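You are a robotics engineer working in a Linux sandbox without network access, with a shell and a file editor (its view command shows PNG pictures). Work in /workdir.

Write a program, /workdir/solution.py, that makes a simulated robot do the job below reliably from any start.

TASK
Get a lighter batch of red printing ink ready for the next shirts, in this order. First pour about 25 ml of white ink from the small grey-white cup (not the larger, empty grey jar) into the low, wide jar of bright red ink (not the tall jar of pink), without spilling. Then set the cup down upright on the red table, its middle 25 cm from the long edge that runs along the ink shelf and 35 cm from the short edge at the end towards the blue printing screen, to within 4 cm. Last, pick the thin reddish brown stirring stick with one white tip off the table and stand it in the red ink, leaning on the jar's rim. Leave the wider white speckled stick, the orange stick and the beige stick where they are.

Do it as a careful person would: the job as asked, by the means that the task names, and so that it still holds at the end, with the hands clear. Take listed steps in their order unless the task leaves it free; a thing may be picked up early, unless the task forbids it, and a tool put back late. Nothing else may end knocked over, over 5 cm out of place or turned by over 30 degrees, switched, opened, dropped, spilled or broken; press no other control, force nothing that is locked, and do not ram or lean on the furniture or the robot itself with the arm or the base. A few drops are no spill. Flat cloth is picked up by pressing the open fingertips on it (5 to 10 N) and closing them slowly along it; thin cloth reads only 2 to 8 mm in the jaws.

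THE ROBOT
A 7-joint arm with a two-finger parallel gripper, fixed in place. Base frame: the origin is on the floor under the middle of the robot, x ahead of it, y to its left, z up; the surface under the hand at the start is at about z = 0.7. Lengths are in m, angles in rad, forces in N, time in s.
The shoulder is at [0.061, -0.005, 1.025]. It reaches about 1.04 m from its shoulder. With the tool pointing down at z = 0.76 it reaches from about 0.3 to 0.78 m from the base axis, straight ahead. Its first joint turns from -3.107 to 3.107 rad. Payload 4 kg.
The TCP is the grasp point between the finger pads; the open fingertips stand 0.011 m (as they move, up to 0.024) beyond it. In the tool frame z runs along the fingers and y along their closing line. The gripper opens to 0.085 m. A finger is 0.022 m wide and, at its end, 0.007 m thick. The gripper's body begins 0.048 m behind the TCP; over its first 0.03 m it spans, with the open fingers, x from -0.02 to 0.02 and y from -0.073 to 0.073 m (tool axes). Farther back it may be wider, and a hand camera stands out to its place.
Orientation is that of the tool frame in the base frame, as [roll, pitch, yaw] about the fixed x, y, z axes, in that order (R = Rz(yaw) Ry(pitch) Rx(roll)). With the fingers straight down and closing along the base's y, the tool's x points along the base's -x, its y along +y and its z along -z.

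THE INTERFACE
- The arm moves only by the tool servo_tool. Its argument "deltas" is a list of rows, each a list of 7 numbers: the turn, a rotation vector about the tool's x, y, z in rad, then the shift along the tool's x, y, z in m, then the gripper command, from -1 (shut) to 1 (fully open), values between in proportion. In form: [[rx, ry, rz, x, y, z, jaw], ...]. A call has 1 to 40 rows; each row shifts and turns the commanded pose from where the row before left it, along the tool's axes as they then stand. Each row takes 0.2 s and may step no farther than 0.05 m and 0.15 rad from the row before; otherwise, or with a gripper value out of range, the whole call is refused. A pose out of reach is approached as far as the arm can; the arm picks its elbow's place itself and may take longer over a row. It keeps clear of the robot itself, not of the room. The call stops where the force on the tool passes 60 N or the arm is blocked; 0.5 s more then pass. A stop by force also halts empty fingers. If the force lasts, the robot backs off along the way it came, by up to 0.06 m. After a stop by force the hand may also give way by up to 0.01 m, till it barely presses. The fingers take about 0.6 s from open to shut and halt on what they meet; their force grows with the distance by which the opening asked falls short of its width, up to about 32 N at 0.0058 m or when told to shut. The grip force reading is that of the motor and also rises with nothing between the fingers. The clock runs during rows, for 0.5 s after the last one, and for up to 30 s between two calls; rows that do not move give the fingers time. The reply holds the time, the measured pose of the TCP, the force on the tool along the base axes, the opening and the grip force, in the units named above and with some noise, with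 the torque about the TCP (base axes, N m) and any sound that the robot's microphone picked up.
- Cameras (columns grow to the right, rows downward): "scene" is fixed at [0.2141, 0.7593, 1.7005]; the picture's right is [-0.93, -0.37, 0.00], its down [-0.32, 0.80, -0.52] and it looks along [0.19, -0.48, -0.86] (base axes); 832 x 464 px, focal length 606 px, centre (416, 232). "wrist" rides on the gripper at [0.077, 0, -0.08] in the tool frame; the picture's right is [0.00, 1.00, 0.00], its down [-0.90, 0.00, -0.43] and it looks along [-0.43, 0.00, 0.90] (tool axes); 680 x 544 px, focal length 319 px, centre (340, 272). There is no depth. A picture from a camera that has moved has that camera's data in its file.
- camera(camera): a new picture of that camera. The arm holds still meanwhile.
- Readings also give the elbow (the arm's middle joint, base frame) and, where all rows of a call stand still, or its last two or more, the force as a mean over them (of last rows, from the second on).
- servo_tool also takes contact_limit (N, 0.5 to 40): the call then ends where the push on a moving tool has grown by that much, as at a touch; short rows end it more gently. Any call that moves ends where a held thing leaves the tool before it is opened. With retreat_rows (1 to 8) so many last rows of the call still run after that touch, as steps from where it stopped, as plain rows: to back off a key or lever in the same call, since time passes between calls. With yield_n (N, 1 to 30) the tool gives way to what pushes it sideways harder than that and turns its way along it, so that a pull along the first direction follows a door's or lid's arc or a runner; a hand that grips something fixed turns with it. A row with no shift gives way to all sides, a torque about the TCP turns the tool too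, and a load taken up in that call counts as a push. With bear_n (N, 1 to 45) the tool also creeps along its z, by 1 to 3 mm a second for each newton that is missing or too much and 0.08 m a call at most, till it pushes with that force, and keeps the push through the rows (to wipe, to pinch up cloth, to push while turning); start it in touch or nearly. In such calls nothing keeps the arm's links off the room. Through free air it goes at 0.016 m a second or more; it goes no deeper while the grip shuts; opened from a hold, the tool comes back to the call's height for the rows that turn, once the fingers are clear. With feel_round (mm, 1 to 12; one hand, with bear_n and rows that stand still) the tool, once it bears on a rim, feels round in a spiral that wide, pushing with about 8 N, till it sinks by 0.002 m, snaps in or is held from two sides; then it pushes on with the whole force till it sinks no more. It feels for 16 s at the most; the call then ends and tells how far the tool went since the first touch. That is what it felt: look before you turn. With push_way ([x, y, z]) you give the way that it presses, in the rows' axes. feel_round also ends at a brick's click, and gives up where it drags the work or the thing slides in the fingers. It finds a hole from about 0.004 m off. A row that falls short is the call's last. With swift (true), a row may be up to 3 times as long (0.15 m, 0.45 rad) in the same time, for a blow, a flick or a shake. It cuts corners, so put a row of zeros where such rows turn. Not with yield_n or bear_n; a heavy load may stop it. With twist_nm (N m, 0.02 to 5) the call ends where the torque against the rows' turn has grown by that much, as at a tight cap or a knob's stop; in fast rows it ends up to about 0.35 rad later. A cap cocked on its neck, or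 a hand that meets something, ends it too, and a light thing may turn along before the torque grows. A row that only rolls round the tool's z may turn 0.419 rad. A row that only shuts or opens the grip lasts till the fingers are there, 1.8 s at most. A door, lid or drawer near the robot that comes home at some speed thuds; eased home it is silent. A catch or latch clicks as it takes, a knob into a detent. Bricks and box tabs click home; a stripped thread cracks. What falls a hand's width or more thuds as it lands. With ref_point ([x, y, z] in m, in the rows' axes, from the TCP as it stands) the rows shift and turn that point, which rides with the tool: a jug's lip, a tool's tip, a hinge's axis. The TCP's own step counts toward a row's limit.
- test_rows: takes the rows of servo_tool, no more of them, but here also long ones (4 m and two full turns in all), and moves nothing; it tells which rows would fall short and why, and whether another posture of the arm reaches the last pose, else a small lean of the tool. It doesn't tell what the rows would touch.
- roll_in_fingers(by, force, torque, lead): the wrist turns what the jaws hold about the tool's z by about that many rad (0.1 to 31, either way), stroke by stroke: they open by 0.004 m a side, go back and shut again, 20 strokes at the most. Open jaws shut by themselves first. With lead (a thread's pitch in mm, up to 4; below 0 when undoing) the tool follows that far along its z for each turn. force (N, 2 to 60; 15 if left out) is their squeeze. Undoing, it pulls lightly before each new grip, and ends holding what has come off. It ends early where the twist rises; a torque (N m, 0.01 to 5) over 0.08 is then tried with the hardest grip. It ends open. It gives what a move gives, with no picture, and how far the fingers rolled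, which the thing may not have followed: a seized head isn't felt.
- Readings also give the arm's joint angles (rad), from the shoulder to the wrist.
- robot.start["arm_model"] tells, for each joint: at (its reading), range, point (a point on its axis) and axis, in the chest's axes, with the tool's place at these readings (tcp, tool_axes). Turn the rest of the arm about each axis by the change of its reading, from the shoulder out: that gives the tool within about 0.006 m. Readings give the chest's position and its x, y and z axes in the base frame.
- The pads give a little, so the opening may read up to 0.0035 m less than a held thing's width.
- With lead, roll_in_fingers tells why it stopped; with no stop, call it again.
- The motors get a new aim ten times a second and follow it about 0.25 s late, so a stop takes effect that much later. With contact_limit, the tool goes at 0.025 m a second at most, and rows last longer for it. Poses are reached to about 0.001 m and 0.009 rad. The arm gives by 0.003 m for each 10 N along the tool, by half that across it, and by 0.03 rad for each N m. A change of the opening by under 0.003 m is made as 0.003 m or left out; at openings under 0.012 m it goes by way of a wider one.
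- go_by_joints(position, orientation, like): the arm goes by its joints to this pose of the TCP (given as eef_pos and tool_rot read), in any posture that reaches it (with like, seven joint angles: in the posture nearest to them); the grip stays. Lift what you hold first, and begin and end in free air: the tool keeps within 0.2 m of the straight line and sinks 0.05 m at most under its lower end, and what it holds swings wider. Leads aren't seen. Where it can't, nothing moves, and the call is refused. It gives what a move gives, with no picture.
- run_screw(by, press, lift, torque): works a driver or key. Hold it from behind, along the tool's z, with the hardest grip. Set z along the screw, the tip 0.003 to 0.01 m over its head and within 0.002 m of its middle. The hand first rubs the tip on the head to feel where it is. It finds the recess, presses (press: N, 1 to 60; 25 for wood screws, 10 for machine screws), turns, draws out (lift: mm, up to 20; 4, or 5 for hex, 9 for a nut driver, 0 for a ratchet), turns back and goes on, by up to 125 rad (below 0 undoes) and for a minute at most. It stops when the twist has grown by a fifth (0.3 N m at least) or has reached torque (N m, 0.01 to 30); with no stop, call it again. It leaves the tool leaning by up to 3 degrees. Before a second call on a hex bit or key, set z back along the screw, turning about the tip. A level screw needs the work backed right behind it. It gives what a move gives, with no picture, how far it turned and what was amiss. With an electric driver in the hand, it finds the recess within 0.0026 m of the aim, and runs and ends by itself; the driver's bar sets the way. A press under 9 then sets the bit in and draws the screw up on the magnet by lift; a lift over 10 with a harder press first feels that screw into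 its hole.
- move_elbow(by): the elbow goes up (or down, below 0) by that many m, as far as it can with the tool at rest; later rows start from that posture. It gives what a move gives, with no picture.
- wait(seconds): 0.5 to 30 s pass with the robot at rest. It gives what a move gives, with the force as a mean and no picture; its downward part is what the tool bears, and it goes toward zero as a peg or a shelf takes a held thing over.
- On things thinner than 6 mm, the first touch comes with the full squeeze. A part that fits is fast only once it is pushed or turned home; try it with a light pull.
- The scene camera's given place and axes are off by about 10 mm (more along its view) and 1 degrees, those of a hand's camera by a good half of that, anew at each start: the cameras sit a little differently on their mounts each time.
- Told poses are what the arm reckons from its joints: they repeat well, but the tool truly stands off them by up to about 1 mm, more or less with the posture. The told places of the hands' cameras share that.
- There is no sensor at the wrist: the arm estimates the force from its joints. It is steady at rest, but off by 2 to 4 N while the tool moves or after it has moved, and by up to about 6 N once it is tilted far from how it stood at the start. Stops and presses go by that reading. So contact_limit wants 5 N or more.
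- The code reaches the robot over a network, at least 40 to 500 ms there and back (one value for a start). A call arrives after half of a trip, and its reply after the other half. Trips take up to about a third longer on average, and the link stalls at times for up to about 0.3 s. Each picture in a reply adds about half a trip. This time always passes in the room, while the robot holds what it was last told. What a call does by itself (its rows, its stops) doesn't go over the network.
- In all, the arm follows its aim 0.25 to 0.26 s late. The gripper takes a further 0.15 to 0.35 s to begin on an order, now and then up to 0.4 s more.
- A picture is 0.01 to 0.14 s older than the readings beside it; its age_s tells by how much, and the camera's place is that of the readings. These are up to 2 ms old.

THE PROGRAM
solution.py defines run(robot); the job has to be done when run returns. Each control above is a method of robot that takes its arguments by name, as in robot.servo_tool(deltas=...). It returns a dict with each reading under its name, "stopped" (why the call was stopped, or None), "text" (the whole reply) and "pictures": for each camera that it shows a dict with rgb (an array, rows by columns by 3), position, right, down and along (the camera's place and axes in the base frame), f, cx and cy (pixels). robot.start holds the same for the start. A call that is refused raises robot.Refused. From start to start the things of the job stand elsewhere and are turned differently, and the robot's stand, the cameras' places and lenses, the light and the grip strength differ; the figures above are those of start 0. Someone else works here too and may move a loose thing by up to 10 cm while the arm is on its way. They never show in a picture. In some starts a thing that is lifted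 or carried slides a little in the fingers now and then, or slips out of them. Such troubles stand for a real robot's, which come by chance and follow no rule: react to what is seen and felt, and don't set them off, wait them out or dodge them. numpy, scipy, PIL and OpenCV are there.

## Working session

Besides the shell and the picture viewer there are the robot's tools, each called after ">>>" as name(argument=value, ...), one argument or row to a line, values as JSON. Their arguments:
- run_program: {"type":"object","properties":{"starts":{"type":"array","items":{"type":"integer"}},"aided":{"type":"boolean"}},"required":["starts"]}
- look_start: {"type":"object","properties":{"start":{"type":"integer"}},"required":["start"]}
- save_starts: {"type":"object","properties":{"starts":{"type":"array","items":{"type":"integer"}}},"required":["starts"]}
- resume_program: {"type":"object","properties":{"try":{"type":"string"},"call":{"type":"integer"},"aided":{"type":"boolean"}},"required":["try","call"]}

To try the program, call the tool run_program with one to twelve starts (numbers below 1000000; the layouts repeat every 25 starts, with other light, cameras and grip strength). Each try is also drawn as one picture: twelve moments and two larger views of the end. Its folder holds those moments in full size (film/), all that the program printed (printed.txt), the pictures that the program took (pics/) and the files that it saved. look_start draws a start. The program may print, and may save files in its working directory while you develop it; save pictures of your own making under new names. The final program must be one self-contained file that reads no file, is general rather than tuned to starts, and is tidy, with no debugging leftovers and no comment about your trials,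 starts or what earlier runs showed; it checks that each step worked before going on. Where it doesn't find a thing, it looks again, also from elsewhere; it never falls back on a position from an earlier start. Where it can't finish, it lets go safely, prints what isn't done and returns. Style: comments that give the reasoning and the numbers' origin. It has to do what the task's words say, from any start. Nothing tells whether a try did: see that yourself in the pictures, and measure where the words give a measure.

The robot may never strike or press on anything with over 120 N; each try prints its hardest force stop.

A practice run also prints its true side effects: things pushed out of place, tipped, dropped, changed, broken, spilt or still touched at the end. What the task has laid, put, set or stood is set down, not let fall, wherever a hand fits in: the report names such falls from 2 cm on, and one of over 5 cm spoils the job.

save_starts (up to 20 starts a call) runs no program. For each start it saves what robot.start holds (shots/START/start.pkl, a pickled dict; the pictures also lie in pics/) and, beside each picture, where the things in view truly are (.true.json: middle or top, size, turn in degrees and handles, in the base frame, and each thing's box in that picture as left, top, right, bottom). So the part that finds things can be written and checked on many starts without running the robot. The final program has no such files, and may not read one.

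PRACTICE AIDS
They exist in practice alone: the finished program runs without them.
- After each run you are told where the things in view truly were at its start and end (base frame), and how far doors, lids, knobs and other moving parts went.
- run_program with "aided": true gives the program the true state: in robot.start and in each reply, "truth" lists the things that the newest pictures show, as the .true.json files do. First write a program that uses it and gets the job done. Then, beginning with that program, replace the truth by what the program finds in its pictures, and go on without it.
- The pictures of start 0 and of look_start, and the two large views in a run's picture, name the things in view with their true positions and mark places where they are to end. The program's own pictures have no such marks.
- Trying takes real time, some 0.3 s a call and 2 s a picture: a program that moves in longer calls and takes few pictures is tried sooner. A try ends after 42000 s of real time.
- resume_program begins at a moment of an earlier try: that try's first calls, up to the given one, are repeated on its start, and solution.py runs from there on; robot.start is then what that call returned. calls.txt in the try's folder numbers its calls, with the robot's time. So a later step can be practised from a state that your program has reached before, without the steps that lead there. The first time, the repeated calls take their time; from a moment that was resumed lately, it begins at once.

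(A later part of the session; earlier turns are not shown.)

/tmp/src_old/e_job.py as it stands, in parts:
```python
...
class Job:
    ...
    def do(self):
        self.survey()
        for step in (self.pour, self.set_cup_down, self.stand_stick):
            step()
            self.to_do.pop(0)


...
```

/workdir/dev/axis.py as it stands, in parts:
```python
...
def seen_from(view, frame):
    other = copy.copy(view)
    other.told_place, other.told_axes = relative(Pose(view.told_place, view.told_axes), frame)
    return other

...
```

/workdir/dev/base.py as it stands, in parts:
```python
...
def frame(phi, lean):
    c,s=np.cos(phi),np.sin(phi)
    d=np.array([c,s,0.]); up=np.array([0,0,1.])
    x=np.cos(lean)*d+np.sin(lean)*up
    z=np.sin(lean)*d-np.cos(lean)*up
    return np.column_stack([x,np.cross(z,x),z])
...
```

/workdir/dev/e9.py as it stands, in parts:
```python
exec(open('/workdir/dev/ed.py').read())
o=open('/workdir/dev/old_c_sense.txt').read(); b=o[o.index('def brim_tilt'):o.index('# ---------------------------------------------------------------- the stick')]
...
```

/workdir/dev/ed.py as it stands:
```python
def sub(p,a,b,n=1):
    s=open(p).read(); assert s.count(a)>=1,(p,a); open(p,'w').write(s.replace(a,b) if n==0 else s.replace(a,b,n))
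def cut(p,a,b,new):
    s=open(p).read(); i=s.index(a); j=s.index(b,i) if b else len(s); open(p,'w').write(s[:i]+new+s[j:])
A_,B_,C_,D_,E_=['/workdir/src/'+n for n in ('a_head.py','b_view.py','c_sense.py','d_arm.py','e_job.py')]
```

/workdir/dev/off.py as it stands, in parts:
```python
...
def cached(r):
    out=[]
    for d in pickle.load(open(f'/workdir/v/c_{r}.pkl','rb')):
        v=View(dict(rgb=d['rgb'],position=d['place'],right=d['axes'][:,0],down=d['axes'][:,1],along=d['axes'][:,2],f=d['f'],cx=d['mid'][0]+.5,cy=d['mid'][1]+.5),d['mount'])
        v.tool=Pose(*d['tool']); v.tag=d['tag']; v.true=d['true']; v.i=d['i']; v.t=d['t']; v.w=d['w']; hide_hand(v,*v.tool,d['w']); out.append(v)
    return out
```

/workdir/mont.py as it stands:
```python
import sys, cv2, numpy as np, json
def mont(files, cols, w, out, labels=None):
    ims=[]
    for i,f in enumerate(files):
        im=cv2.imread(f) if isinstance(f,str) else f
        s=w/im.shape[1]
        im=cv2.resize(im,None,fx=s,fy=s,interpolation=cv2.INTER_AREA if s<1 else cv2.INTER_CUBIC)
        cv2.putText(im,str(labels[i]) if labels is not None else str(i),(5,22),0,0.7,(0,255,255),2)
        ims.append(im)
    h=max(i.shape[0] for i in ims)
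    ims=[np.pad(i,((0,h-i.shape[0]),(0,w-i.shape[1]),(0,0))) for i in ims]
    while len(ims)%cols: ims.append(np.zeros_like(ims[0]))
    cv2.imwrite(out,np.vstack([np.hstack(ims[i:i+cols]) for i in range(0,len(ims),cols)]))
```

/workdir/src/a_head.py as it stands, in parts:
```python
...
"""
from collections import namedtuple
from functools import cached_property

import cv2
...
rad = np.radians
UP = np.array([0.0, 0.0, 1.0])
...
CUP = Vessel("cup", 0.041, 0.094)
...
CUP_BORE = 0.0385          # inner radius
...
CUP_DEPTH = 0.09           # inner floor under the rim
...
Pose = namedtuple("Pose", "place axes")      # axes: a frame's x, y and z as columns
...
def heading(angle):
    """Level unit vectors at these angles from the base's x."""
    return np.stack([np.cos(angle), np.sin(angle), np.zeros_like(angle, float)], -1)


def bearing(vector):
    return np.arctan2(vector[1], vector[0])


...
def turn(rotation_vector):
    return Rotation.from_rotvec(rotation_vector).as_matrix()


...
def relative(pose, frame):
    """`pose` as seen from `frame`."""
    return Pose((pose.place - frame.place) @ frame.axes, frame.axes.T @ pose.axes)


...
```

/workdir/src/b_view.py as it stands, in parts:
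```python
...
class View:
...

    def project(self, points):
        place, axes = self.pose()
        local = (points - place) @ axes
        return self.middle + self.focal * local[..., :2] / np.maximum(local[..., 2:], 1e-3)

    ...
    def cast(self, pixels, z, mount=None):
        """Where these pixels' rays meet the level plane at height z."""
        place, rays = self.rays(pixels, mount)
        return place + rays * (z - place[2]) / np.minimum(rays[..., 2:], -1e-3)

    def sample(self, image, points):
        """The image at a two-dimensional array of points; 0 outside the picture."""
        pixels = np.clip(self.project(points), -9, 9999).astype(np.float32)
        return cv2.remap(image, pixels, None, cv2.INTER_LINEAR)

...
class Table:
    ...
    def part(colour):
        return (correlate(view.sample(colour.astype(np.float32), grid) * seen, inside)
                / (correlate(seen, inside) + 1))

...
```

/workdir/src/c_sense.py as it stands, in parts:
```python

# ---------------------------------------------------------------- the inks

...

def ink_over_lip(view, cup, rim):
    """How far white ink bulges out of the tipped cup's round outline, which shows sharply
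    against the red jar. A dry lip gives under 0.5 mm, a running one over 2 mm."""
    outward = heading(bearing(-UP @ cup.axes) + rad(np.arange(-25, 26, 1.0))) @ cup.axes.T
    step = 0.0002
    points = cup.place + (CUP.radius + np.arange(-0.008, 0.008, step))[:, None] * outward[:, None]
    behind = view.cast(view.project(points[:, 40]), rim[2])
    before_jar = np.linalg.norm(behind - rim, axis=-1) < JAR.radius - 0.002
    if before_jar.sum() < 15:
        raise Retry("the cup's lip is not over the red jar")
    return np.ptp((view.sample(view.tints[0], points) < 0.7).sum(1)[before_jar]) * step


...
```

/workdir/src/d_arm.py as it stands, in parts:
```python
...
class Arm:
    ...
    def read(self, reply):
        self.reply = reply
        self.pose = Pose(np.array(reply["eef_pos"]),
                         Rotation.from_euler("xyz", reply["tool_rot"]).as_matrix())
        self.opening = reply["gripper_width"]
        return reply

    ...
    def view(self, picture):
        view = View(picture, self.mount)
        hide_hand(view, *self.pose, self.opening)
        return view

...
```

View /workdir/v/a.png

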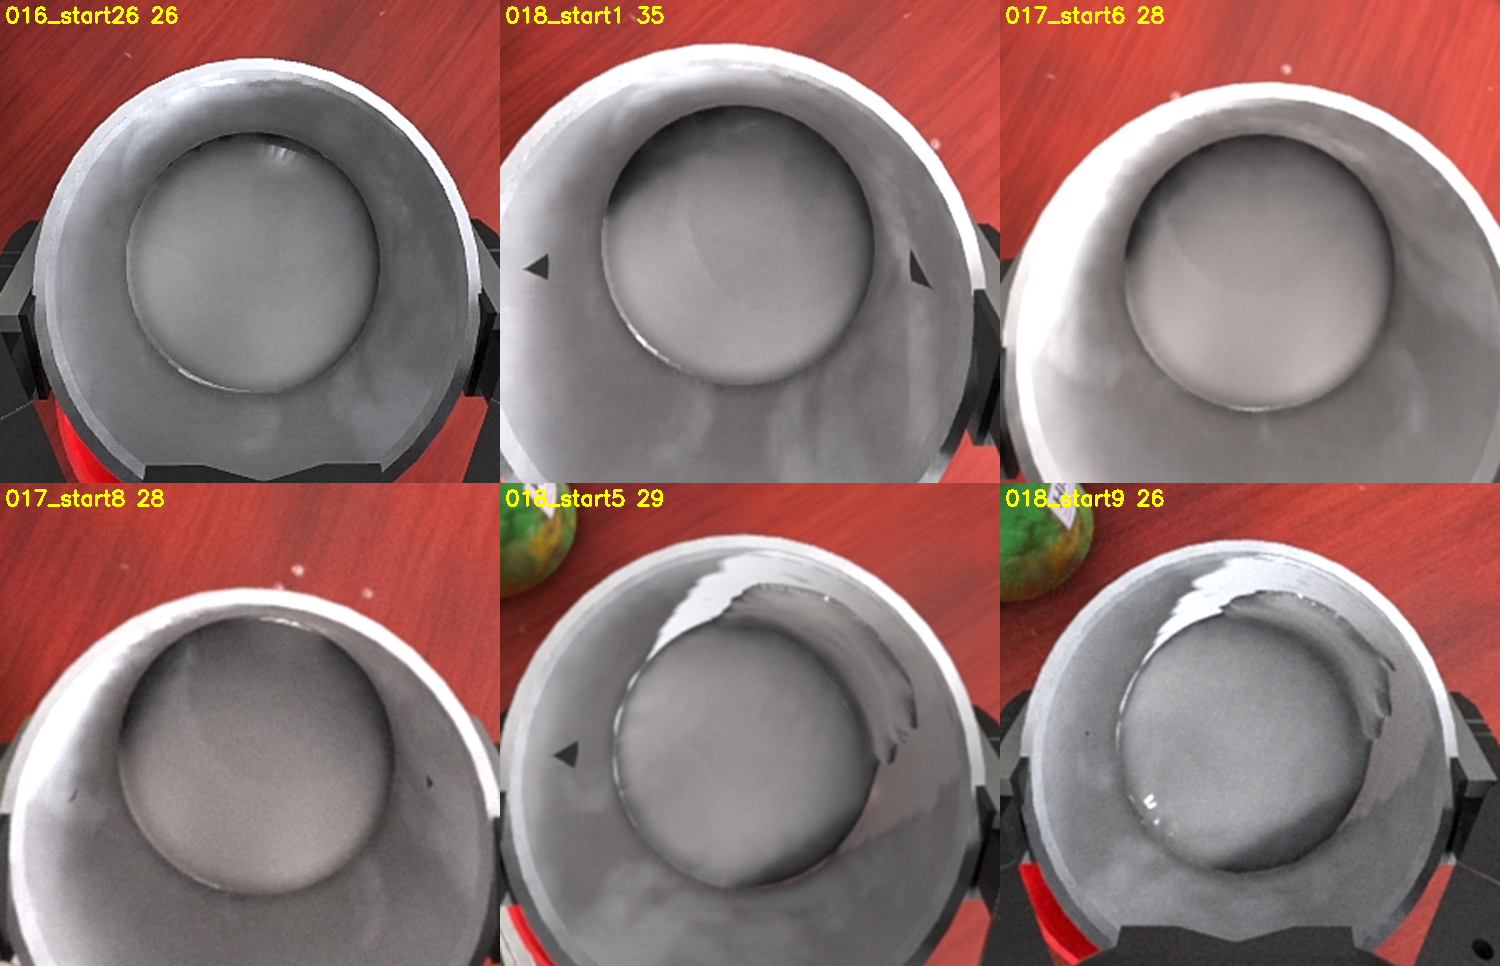

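```bash
cd /workdir && cp -r src dev/src_before_pour && cat > dev/e10.py <<'E'
exec(open('/workdir/dev/ed.py').read())
sub(A_,'from collections import namedtuple\n','from collections import namedtuple\nfrom copy import copy\n')
sub(B_,'''    def project(self, points):''','''    def seen_from(self, frame):
        """The same picture, with its camera's place given in this frame."""
        other = copy(self)
        other.told_place, other.told_axes = relative(Pose(self.told_place, self.told_axes), frame)
        return other

    def project(self, points):''')
cut(C_,'# ---------------------------------------------------------------- the inks','def ink_over_lip','''# ---------------------------------------------------------------- the held cup and its ink

# A cup that is held at a tilt for DRAIN_TIME keeps a certain volume, however full it was. That
# is 110 ml at `tilt`, and 1 ml less for each `per_ml` more. Plain geometry gives 63 degrees
# and 0.16; ink heaps up behind the lip, the more so if it is a paste that films the wall.
Ink = namedtuple("Ink", "tilt per_ml")
PASTE = Ink(rad(77.1), rad(0.227))
RUNNY = Ink(rad(70.4), rad(0.16))
DRAIN_TIME = 9.0
ML_PER_DEPTH = 1e6 * np.pi * CUP_BORE ** 2
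RING_DEPTH = 0.084         # the dark ring round the bare floor begins this far under the rim


def rise_across(view, image, middles, radius, outward):
    """How much the image rises outward across a level circle round each of these middles."""
    rings = middles[:, None] + radius * outward
    return view.sample(image, rings + 0.0006 * outward) - view.sample(image, rings - 0.0006 * outward)


def fit_circle(view, middle, radius, outward, share):
    """Sharpen a level circle's middle, its height too; None if under 70 % of it fit. On each
    spoke the outermost edge counts that has this share of the strongest one's steepness."""
    points = middle + (radius + np.linspace(0.0015, -0.0015, 31))[:, None] * outward[:, None]
    steep = np.linalg.norm(ndimage.gaussian_filter1d(view.sample(view.rgb, points), 3, axis=1, order=1), axis=-1)
    edges = (steep == ndimage.maximum_filter1d(steep, 5)) & (steep >= share * steep.max(1, keepdims=True))
    pixels = view.project(points[np.arange(len(points)), edges.argmax(1)])

    def misses(c):
        return np.linalg.norm((view.cast(pixels, c[2]) - c)[:, :2], axis=1) - radius

    middle = least_squares(misses, middle, loss="cauchy", f_scale=0.0002, x_scale=0.001).x
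    return middle, np.mean(abs(misses(middle)) < 0.0004)


def held_rim(view, up):
    """The middle of the rim, in a view from the cup's reckoned frame; None if unclear. The
    palm hides its rear, and ink its lowest part. Both its edges count, whatever lies behind."""
    image = np.log(cv2.GaussianBlur(view.rgb, (0, 0), 0.7) + 30)
    outward = heading(rad(np.arange(-140, 141, 3.0)))
    outward = outward[outward @ up > -0.8]
    middles = np.mgrid[-10:11, -2:3, -16:5].reshape(3, -1).T * 0.001
    score = sum(np.tanh(np.linalg.norm(rise_across(view, image, middles, radius, outward), axis=-1) / 0.2).mean(1)
                for radius in (CUP.radius, CUP_BORE))
    middle, fit = fit_circle(view, middles[score.argmax()], CUP.radius, outward, 1)
    return middle if fit > 0.45 else None


def ink_level(view, rim, up):
    """The middle of the ink's surface in the upright cup, and its ml; Nones if unclear. The
    surface ends in a sharp edge, dark or bright, with nothing but smooth wall outside."""
    image = np.log(cv2.GaussianBlur(view.rgb.mean(-1), (0, 0), 0.7) + 20)
    outward = heading(rad(np.arange(0, 360, 4.0)))
    middles = rim + np.mgrid[-8:21, -4:5, -174:-60:3].reshape(3, -1).T * 0.0005
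    edge, wall = (np.tanh(abs(rise_across(view, image, middles, radius, outward)) / 0.1).mean(1)
                  for radius in (CUP_BORE, CUP_BORE + 0.0015))
    middle, fit = fit_circle(view, middles[(edge - wall).argmax()], CUP_BORE, outward, 0.4)
    return (middle, ML_PER_DEPTH * (CUP_DEPTH - rim[2] + middle[2])) if fit > 0.68 else (None, None)


def ink_mark(view, rim, up, fill):
    """The middle of a circle on the tipped cup's upper wall, and the kind of ink. A paste leaves
    a film up to its old level, at least 20 % brighter than the wall; runny ink bares the floor."""
    image = np.log(cv2.GaussianBlur(view.rgb.mean(-1), (0, 0), 0.8) + 10)
    outward = heading(bearing(up) + rad(np.arange(-60, 61, 2.0)))

    def circles(depth):
        return rim + depth * (np.linspace(-0.1, 0.25, 176)[:, None] * [1, 0, 0] - UP)

    middles = circles(CUP_DEPTH - fill / ML_PER_DEPTH)
    inside, outside, beyond = (view.sample(image, middles[:, None] + (CUP_BORE + offset) * outward)
                               for offset in (-0.0015, 0.0015, 0.005))
    film = np.median(inside - np.maximum(outside, beyond), axis=1)
    if film.max() > 0.1:
        return middles[(film - rise_across(view, image, middles, CUP_BORE, outward).mean(1)).argmax()], PASTE
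    middles = circles(RING_DEPTH)
    return middles[rise_across(view, image, middles, CUP_BORE, outward).mean(1).argmax()], RUNNY


def seat_of_cup(view, cup, inner_circle):
    """The held cup's true frame, from its reckoned one, and what else `inner_circle` tells.
    The rim gives its place; a circle deep inside, how far it has swung between the pads."""
    for _ in range(3):
        local, up = view.seen_from(cup), UP @ cup.axes
        rim = held_rim(local, up)
        if rim is None:
            return None, None
        inner, finding = inner_circle(local, rim, up)
        swing = 0 if inner is None else np.arctan2(inner[0] - rim[0], rim[2] - inner[2])
        cup = Pose(cup.place + cup.axes @ rim, cup.axes @ turn([0, -swing, 0]))
        if abs(swing) < rad(0.5):
            break
    return cup, finding


''')
sub(C_,'''its height too; None if under 70 % of it fit. On each
    spoke the outermost edge counts that has this share of the strongest one's steepness."""''','''its height too, and tell how much of it fits. On each
    spoke the outermost edge counts that has this share of the strongest one's steepness."""''')
E
python3 dev/e10.py
cat > t46.py <<'E'
exec(open('dev/off.py').read())
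for r in sys.argv[1:]:
    V=cached(r); fills=[]; print(r,end=' '); hold=None; n=0; cpu=0
    for v in V:
        t=v.true; t0=time.process_time()
        if hold is None:
            way=bearing(v.tool.axes[:,1])+np.pi/2
            hold=relative(v.tool,Pose(v.tool.place+0.021*UP,turn(way*UP)))
        ax=v.tool.axes@hold.axes.T; cup=Pose(v.tool.place-ax@hold.place,ax); tilt=np.degrees(np.arccos(min(1,ax[2,2])))
        if 'check_cup' in v.tag:
            c,ml=seat_of_cup(v,cup,ink_level)
            if c is None: print('NORIM',end=' '); continue
            if '_run_code' not in v.tag:
                hold=relative(v.tool,c)
                if ml: fills.append(ml); fill=np.median(fills)
            print(f'[{ml and round(ml,1)} {np.degrees(np.arccos(c.axes[2,2])):.1f}/{t and t["tilt"]}]',end=' ')
        else:
            c,k=seat_of_cup(v,cup,lambda *a: ink_mark(*a,fill))
            if c is None: print('NORIM',end=' '); continue
            e=np.degrees(np.arccos(c.axes[2,2])); ref=tilt if abs(tilt-t['tilt'])<0.55 else t['tilt']
            if abs(e-tilt)>1: hold=relative(v.tool,c)
            print(f'{"P" if k is PASTE else "R"}{t["tilt"]}:{e-ref:+.1f}',end=' ')
        cpu=max(cpu,time.process_time()-t0)
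    print('cpu',round(cpu,2))
E
python3 t46.py $(ls runs | grep -E '^01[68]') > v/1.txt & python3 t46.py $(ls runs | grep -E '^017') > v/2.txt; wait; cat v/1.txt v/2.txt
```

```text
016_start0 [139.3 0.0/0] [139.5 0.0/0] [139.0 0.6/1] P69:-0.9 P69:-0.4 P71:-0.6 P72:-0.5 P73:+0.1 P74:-0.5 P74:-0.3 P76:-0.6 P80:-0.6 P80:-0.8 P80:-3.1 P80:-4.4 P80:-9.3 [None 9.9/0] cpu 0.26
016_start1 [141.7 0.0/0] [141.4 0.1/0] [140.8 0.5/0] P69:-0.5 P70:-0.3 P71:-0.4 P72:-0.4 P73:-0.3 P74:-0.5 P75:-0.6 P79:-0.4 P79:-0.4 P79:-0.6 P79:-0.4 P79:-0.4 P79:-5.2 [None 5.4/0] cpu 0.16
016_start26 [145.9 0.0/0] [145.8 0.4/0] [145.6 0.5/0] R67:-0.2 R71:-0.1 R71:-0.2 R71:-0.2 R71:-0.2 R71:-0.2 R71:-0.2 [112.3 0.8/0] cpu 0.31
016_start27 [127.5 0.1/0] [127.4 0.2/0] [127.7 0.3/0] P71:-0.4 P72:-0.3 P73:-0.3 P74:-6.6 P75:-7.0 P76:-0.5 P77:-0.1 NORIM P79:+0.0 P84:-1.0 P84:-1.0 P84:-1.0 P84:-1.0 P84:-0.9 P84:-1.0 P84:-8.7 [None 11.0/0] cpu 0.16
018_start1 [141.3 0.0/0] [141.7 0.6/0] [141.4 0.7/0] [141.5 0.7/0] [141.5 0.9/0] R40:-0.6 R72:+0.2 R72:+0.0 R72:+0.0 R72:+0.0 R72:+0.0 R72:+0.0 [98.5 8.6/8] [98.6 8.6/8] cpu 0.31
018_start3 [132.7 0.1/0] [132.5 0.1/0] [130.5 0.8/1] P40:+0.0 P81:+0.0 P81:+0.1 P81:+0.1 P81:+0.1 P81:+0.1 P81:+0.0 P81:+0.1 [86.2 0.6/1] [None 1.1/1] cpu 0.31
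018_start5 [135.5 0.2/0] [141.9 0.0/0] [142.7 0.3/0] P40:-0.5 P78:-0.3 P78:-0.2 P78:-0.2 P78:-0.2 P78:-0.3 P78:-0.2 P78:-0.2 P78:-0.2 [94.7 0.5/0] [None 0.4/0] cpu 0.31
018_start6 [111.0 0.1/0] [111.7 0.2/0] [110.9 0.9/1] P39:-0.2 P78:-0.2 P78:-0.2 P78:-0.2 P78:-0.2 P78:-0.3 P78:-0.2 [None 0.3/1] [None 0.3/1] cpu 0.16
018_start8 [132.2 0.3/0] [118.2 0.8/0] [135.8 0.2/0] P38:-0.5 P76:+0.2 P76:+0.2 P76:+0.2 P76:+0.2 P76:+0.2 [None 2.9/2] [None 2.9/2] cpu 0.48
018_start9 [144.4 0.1/0] [144.0 0.1/0] [144.2 0.1/0] P40:-0.7 P73:+0.3 P73:+0.4 P73:+0.1 P73:+0.3 P73:+0.1 [None 0.4/0] [None 0.4/0] cpu 0.18
017_start2 [139.5 0.9/0] [148.3 0.5/0] [147.5 0.6/0] P56:-0.3 [None 0.5/0] cpu 0.45
017_start3 [132.4 0.1/0] [None 0.6/0] [129.5 0.3/0] P58:-0.1 P60:-0.2 P62:-0.2 P64:-0.1 P66:-0.1 P68:-0.1 P70:-0.1 P72:-0.1 P74:-0.1 P75:-0.2 P76:-0.1 P77:-0.2 [None 0.6/0] cpu 0.16
017_start4 [133.1 0.1/0] [133.2 0.1/0] [None 0.4/0] P57:-0.1 [129.8 1.0/1] cpu 0.3
017_start5 [139.3 0.2/0] [141.2 0.0/0] [140.6 0.4/0] P56:-0.2 P58:+0.0 P60:+0.0 P62:+0.1 P64:-0.1 P66:-0.2 P68:-0.2 P70:+0.0 P72:-0.1 P73:-0.1 P74:-0.1 P75:-0.1 P76:+0.0 P77:-0.1 [None 0.3/0] cpu 0.17
017_start6 [111.3 0.0/0] [111.7 0.1/0] [111.4 0.2/0] P54:-9.1 P57:-10.1 P58:-9.0 P60:-9.6 NORIM NORIM NORIM NORIM NORIM NORIM cpu 0.15
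017_start7 [150.2 0.0/0] [150.0 0.1/0] [150.0 0.4/0] P56:-0.1 [None 0.4/0] cpu 0.15
017_start8 [135.8 0.2/0] [136.2 0.2/0] [135.8 1.6/1] R49:-0.9 R51:-1.0 R53:-1.1 R55:-16.5 NORIM NORIM NORIM NORIM NORIM [None 26.3/9] cpu 0.31
017_start9 [144.4 0.2/0] [144.4 0.2/0] [143.3 0.3/0] P56:-0.3 P58:-0.4 P60:-0.2 P62:-0.3 P64:-0.4 P66:-0.3 P68:-0.2 P70:-0.3 P71:+0.1 P73:-0.3 P74:-0.4 P75:-0.3 P76:-3.8 [None 3.8/2] cpu 0.16
```

```bash
cd /workdir && grep -n "^def \|^class " src/c_sense.py && cat > t47.py <<'E'
exec(open('dev/off.py').read())
from mont import mont
ims=[];lab=[]
for r,fill,ks in [('016_start0',139.3,(29,31)),('016_start1',141.4,(31,)),('016_start27',127.5,(22,34)),('017_start6',111.4,(19,)),('017_start8',135.8,(22,)),('017_start9',144.4,(31,)),('017_start9',144.4,(30,))]:
    V=cached(r); v=V[2]; way=bearing(v.tool.axes[:,1])+np.pi/2
    c,_=seat_of_cup(v,Pose(v.tool.place+0.021*UP,turn(way*UP)),ink_level); hold=relative(v.tool,c)
    for v in V:
        if v.i not in ks: continue
        ax=v.tool.axes@hold.axes.T; cup=Pose(v.tool.place-ax@hold.place,ax); w=v.seen_from(cup); up=UP@ax
        im=np.clip(v.rgb[...,::-1]*1.4,0,255).astype(np.uint8); im=cv2.resize(im,None,fx=2,fy=2,interpolation=cv2.INTER_CUBIC)
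        rim=held_rim(w,up); out=heading(rad(np.arange(0,360,6.)))
        if rim is not None:
            mid,k=ink_mark(w,rim,up,fill)
            for P,col in ((rim+CUP.radius*out,(0,255,0)),(mid+CUP_BORE*out,(0,0,255))):
                for p in w.project(P): cv2.circle(im,tuple(np.round(2*p+.5).astype(int).tolist()),1,col,-1)
        ims.append(im[380:1088,280:1080].copy()); lab.append(f"{r} {v.i} {None if rim is None else np.round(rim*1e3,1)}")
mont(ims,3,620,'v/a.png',lab)
E
python3 t47.py
```

```text
16:def rise_across(view, image, middles, radius, outward):
22:def fit_circle(view, middle, radius, outward, share):
37:def held_rim(view, up):
50:def ink_level(view, rim, up):
62:def ink_mark(view, rim, up, fill):
81:def seat_of_cup(view, cup, inner_circle):
97:def ink_over_lip(view, cup, rim):
110:def jar_match(view, rim):
122:def strip_contrast(view, starts, ends):
137:def looks_brown(contrast, redness):
141:def find_stick(view, middle, half, axes=np.eye(3)):
169:def stick_lies_at(view, stick):
180:def stick_leans_in(view, rim, way):
194:class Room:
238:def vessel_gap(points, vessel, rim):
```

View /workdir/v/a.png

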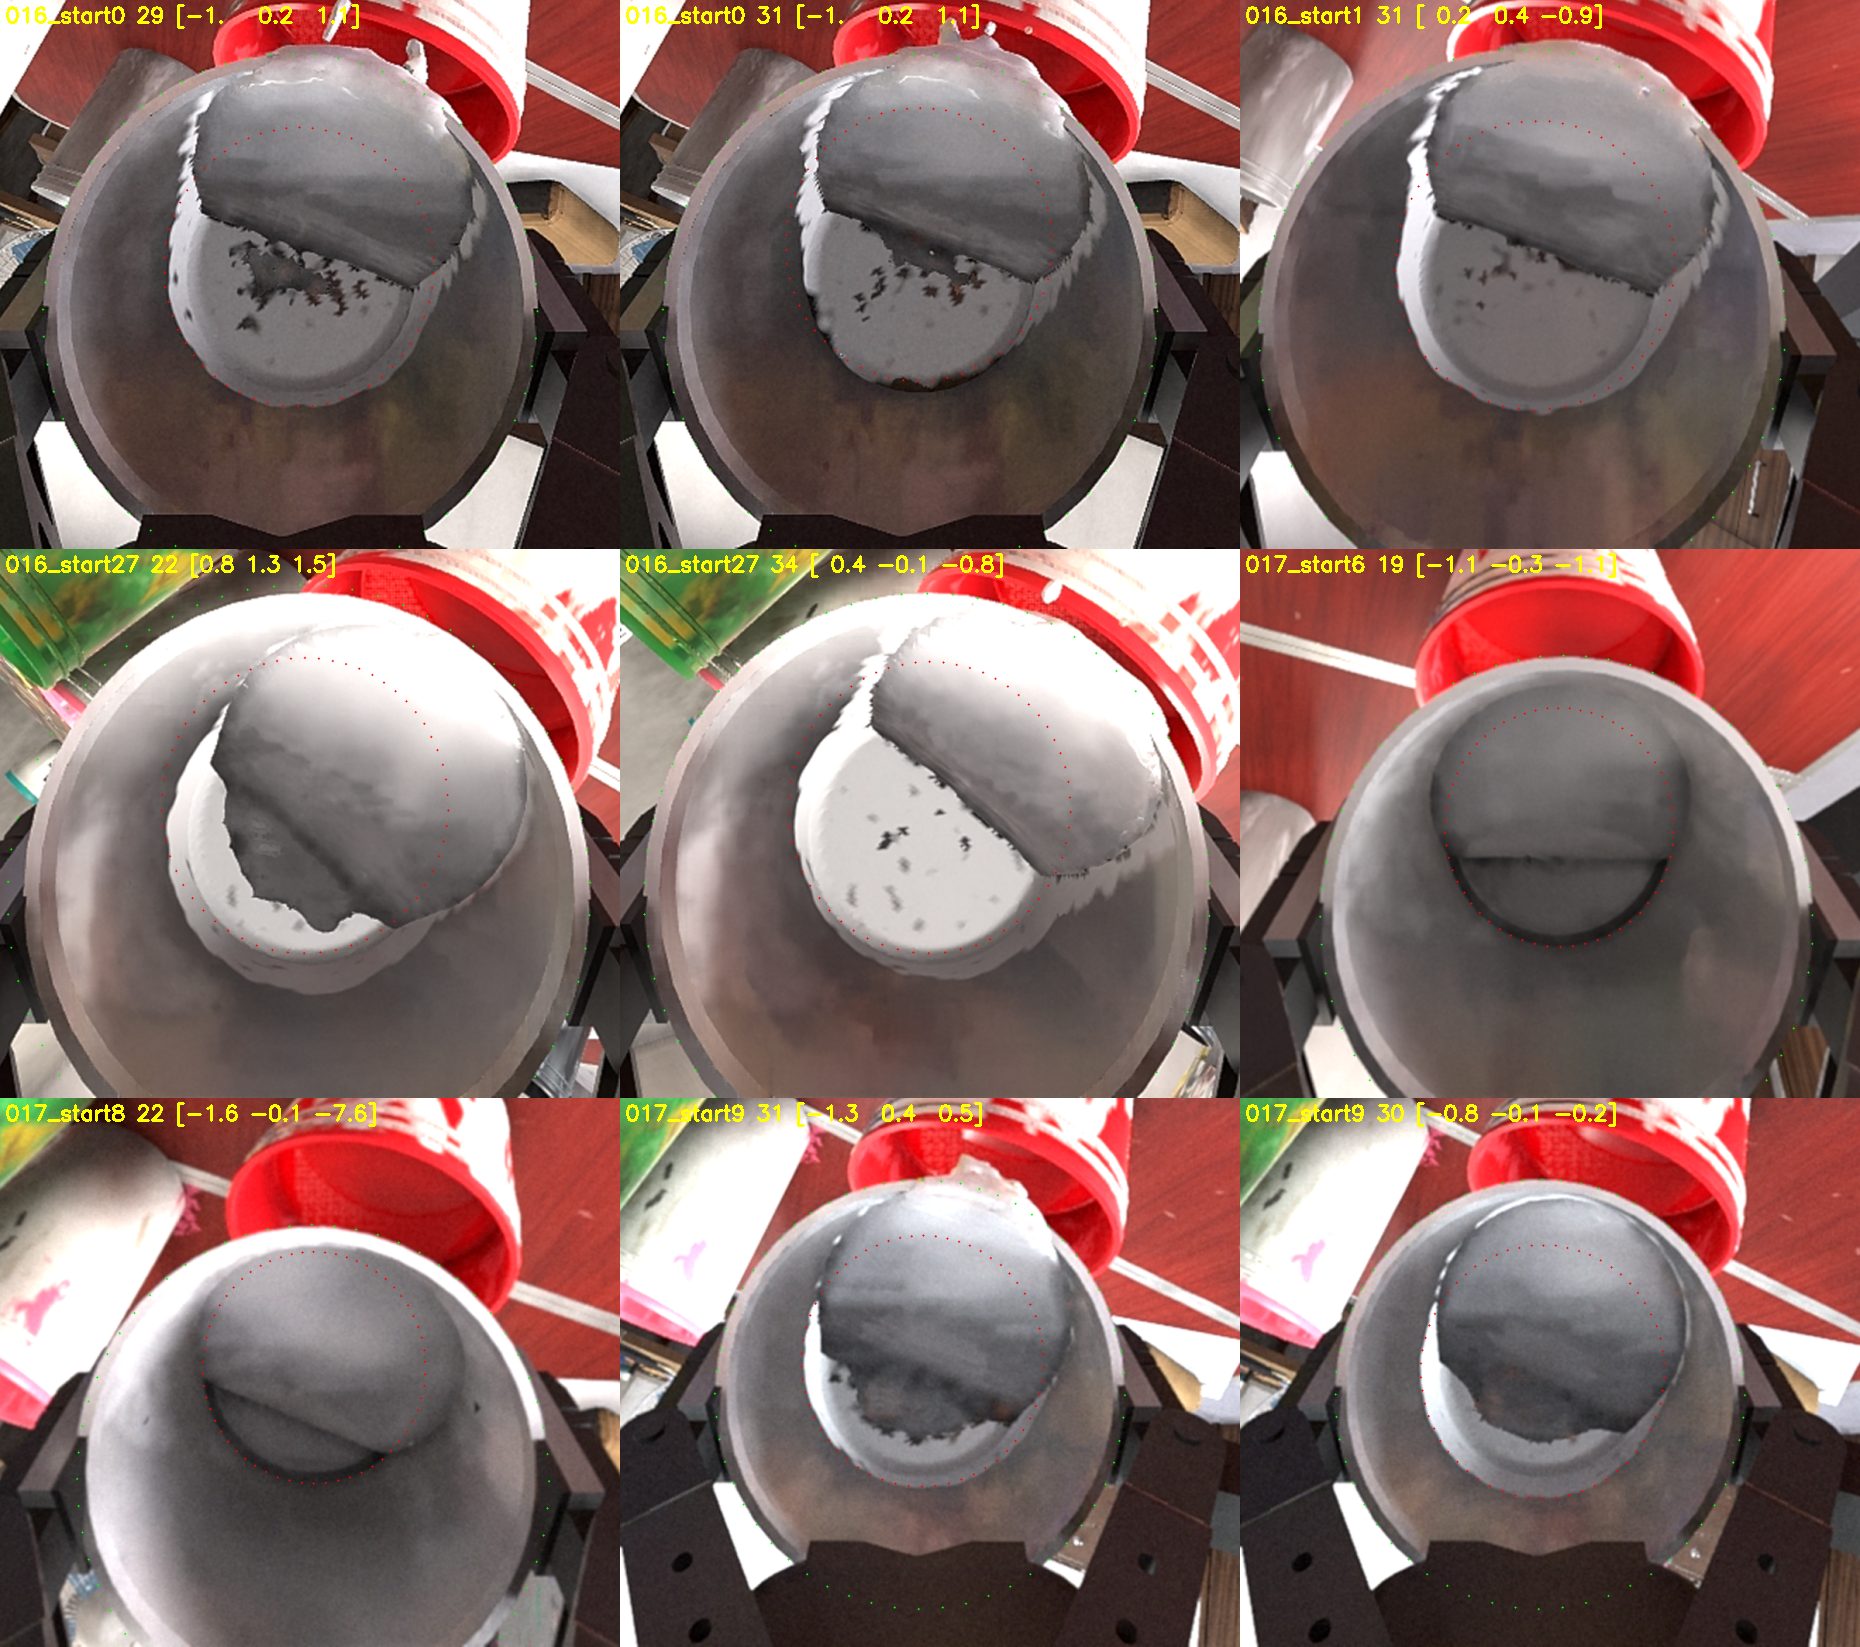

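```bash
cd /workdir && cat > dev/e11.py <<'E'
exec(open('/workdir/dev/ed.py').read())
cut(C_,'def rise_across','def ink_over_lip','''def circle_through(view, pixels, radius, middle, free=np.eye(3)):
    """Move a level circle's middle along the `free` directions until most of these pixels lie
    on it. Returns the middle and the share of the pixels that do."""
    def misses(shift):
        trial = middle + shift @ free
        return np.linalg.norm((view.cast(pixels, trial[2]) - trial)[:, :2], axis=1) - radius

    shift = np.zeros(len(free))
    for slack in (0.001, 0.0002):
        shift = least_squares(misses, shift, loss="cauchy", f_scale=slack, x_scale=0.001).x
    return middle + shift @ free, np.mean(abs(misses(shift)) < 0.0004)


def held_rim(view, up):
    """The middle of the rim, in a view from the cup's reckoned frame; None if unclear. The
    palm hides its rear, and ink its lowest part. Both its edges count, whatever lies behind."""
    image = np.log(cv2.GaussianBlur(view.rgb, (0, 0), 0.7) + 30)
    outward = heading(rad(np.arange(-140, 141, 3.0)))
    outward = outward[outward @ up > -0.8]
    middles = np.mgrid[-10:11, -2:3, -16:5].reshape(3, -1).T * 0.001
    score = 0
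    for radius in (CUP.radius, CUP_BORE):
        inside, outside = (view.sample(image, middles[:, None] + (radius + offset) * outward)
                           for offset in (-0.0006, 0.0006))
        score += np.tanh(np.linalg.norm(outside - inside, axis=-1) / 0.2).mean(1)
    middle = middles[score.argmax()]
    points = middle + (CUP.radius + np.linspace(-0.0015, 0.0015, 31))[:, None] * outward[:, None]
    steep = np.linalg.norm(ndimage.gaussian_filter1d(view.sample(view.rgb, points), 3, axis=1, order=1), axis=-1)
    middle, fit = circle_through(view, view.project(points[np.arange(len(points)), steep.argmax(1)]),
                                 CUP.radius, middle)
    return middle if fit > 0.45 else None


def wall_ends(view, rim, bearings):
    """Going down the cup's smooth inner wall at these bearings: the pixels of the first sharp
    edge, and whether the picture turns brighter there."""
    outward = heading(bearings)
    start = view.cast(view.project(rim + CUP_BORE * outward - START * UP), rim[2] - 0.06)
    points = start[:, None] + np.linspace(0, 1, 240)[:, None] * (rim - 0.06 * UP + 0.02 * outward - start)[:, None]
    step = np.linalg.norm(points[:, 1] - points[:, 0], axis=-1, keepdims=True)
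    image = cv2.GaussianBlur(view.rgb.mean(-1), (0, 0), SIG)
    values = view.sample(image, points)
    slope = np.gradient(ndimage.gaussian_filter(values, (ALONG, 1.5)), axis=1) / step / (values + 20)
    edges = (abs(slope) == ndimage.maximum_filter1d(abs(slope), 7)) & (abs(slope) > THR)
    spokes, first = np.flatnonzero(edges.any(1)), edges.argmax(1)[edges.any(1)]
    return view.project(points[spokes, first]), slope[spokes, first] > 0

START, SIG, ALONG, THR = 0.025, 0.8, 1, 50

def ink_level(view, rim, up):
    """The middle of the ink's surface in the upright cup, and its ml; Nones if unclear."""
    pixels, _ = wall_ends(view, rim, rad(np.arange(0, 360, 1.0)))
    middle, fit = circle_through(view, pixels, CUP_BORE, rim - 0.06 * UP)
    DBG.append(fit)
    return (middle, ML_PER_DEPTH * (CUP_DEPTH - rim[2] + middle[2])) if fit > 0.55 else (None, None)


def ink_mark(view, rim, up, fill):
    """The middle of a circle on the tipped cup's upper wall, and the kind of ink. A paste leaves
    a bright film up to its old level; runny ink bares the dark ring round the floor."""
    pixels, brighter = wall_ends(view, rim, bearing(up) + rad(np.arange(-45, 46, 1.0)))
    ink, depth = (PASTE, CUP_DEPTH - fill / ML_PER_DEPTH) if brighter.mean() > 0.5 else (RUNNY, RING_DEPTH)
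    middle, fit = circle_through(view, pixels, CUP_BORE, rim - depth * UP, np.eye(3)[:1])
    DBG.append((brighter.mean(), fit))
    return middle, ink

DBG = []

def seat_of_cup(view, cup, inner_circle):
    """The held cup's true frame, from its reckoned one, and what else `inner_circle` tells.
    The rim gives its place; a circle deep inside, how far it has swung between the pads."""
    for _ in range(3):
        local, up = view.seen_from(cup), UP @ cup.axes
        rim = held_rim(local, up)
        if rim is None:
            return None, None
        inner, finding = inner_circle(local, rim, up)
        swing = 0 if inner is None else np.arctan2(inner[0] - rim[0], rim[2] - inner[2])
        cup = Pose(cup.place + cup.axes @ rim, cup.axes @ turn([0, -swing, 0]))
        if abs(swing) < rad(0.5):
            break
    return cup, finding


''')
E
python3 dev/e11.py
cat > t46.py <<'E'
exec(open('dev/off.py').read())
exec(os.environ.get('SET',''))
for r in sys.argv[1:]:
    V=cached(r); fills=[]; print(r[:3]+r[9:],end=' '); hold=None; n=0; cpu=0; t1=None
    for v in V:
        t=v.true; t0=time.process_time()
        if hold is None:
            way=bearing(v.tool.axes[:,1])+np.pi/2
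            hold=relative(v.tool,Pose(v.tool.place+0.021*UP,turn(way*UP)))
        ax=v.tool.axes@hold.axes.T; cup=Pose(v.tool.place-ax@hold.place,ax); tilt=np.degrees(np.arccos(min(1,ax[2,2])))
        if 'check_cup' in v.tag:
            c,ml=seat_of_cup(v,cup,ink_level)
            if c is None: print('NORIM',end=' '); continue
            if '_run_code' not in v.tag:
                hold=relative(v.tool,c)
                if ml: fills.append(ml); fill=np.median(fills)
            print(f'[{ml and round(ml,1)} {DBG[-1]:.1f} {np.degrees(np.arccos(c.axes[2,2])):.1f}/{t and t["tilt"]}]',end='')
        else:
            t1=t1 or v.t; n+=1
            if v.t>t1+9 or n>6: continue
            c,k=seat_of_cup(v,cup,lambda *a: ink_mark(*a,fill))
            if c is None: print('NORIM',end=' '); continue
            e=np.degrees(np.arccos(c.axes[2,2])); ref=tilt if abs(tilt-t['tilt'])<0.55 else t['tilt']
            if abs(e-tilt)>1: hold=relative(v.tool,c)
            print(f' {t["tilt"]}:{e-ref:+.1f}({DBG[-1][0]:.1f},{DBG[-1][1]:.1f})',end='')
    print()
E
cat > both.sh <<'E'
python3 $1 $(ls v/c_01[68]* | sed 's/v.c_//;s/.pkl//') > v/1.txt & python3 $1 $(ls v/c_017* | sed 's/v.c_//;s/.pkl//') > v/2.txt; wait; cat v/1.txt v/2.txt
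E
bash both.sh t46.py
```

```text
0160 [None 0.3 0.0/0][None 0.4 0.1/0][None 0.4 0.5/1]0172 [None 0.3 0.0/0][None 0.4 0.5/0][None 0.4 0.2/0]Traceback (most recent call last):
  File "/workdir/t46.py", line 21, in <module>
    c,k=seat_of_cup(v,cup,lambda *a: ink_mark(*a,fill))
        ~~~~~~~~~~~^^^^^^^^^^^^^^^^^^^^^^^^^^^^^^^^^^^^
  File "<string>", line 514, in seat_of_cup
  File "/workdir/t46.py", line 21, in <lambda>
    c,k=seat_of_cup(v,cup,lambda *a: ink_mark(*a,fill))
                                                 ^^^^
NameError: name 'fill' is not defined. Did you mean: 'fills'?
Traceback (most recent call last):
  File "/workdir/t46.py", line 21, in <module>
    c,k=seat_of_cup(v,cup,lambda *a: ink_mark(*a,fill))
        ~~~~~~~~~~~^^^^^^^^^^^^^^^^^^^^^^^^^^^^^^^^^^^^
  File "<string>", line 514, in seat_of_cup
  File "/workdir/t46.py", line 21, in <lambda>
    c,k=seat_of_cup(v,cup,lambda *a: ink_mark(*a,fill))
                                                 ^^^^
NameError: name 'fill' is not defined. Did you mean: 'fills'?
```

```bash
cd /workdir && cat > t48.py <<'E'
exec(open('dev/off.py').read())
exec(os.environ.get('SET',''))
from mont import mont
ims=[];lab=[]
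for r,ks in [('016_start0',(1,3)),('018_start8',(1,)),('016_start27',(6,)),('017_start8',(3,)),('018_start9',(2,))]:
    V=cached(r); v=V[2]; way=bearing(v.tool.axes[:,1])+np.pi/2
    hold=relative(v.tool,Pose(v.tool.place+0.021*UP,turn(way*UP)))
    for k in ks:
        v=V[k]
        ax=v.tool.axes@hold.axes.T; cup=Pose(v.tool.place-ax@hold.place,ax); w=v.seen_from(cup); up=UP@ax
        im=np.clip(v.rgb[...,::-1]*1.4,0,255).astype(np.uint8); im=cv2.resize(im,None,fx=2,fy=2,interpolation=cv2.INTER_CUBIC)
        rim=held_rim(w,up); P,b=wall_ends(w,rim,rad(np.arange(0,360,2.)))
        for p,bb in zip(P,b): cv2.circle(im,tuple(np.round(2*p+.5).astype(int).tolist()),2,(0,255,0) if bb else (0,0,255),-1)
        ims.append(im[380:1088,280:1080].copy()); lab.append(f"{r} {v.i}")
mont(ims,3,620,'v/a.png',lab)
E
python3 t48.py
```

```text
(no output)
```

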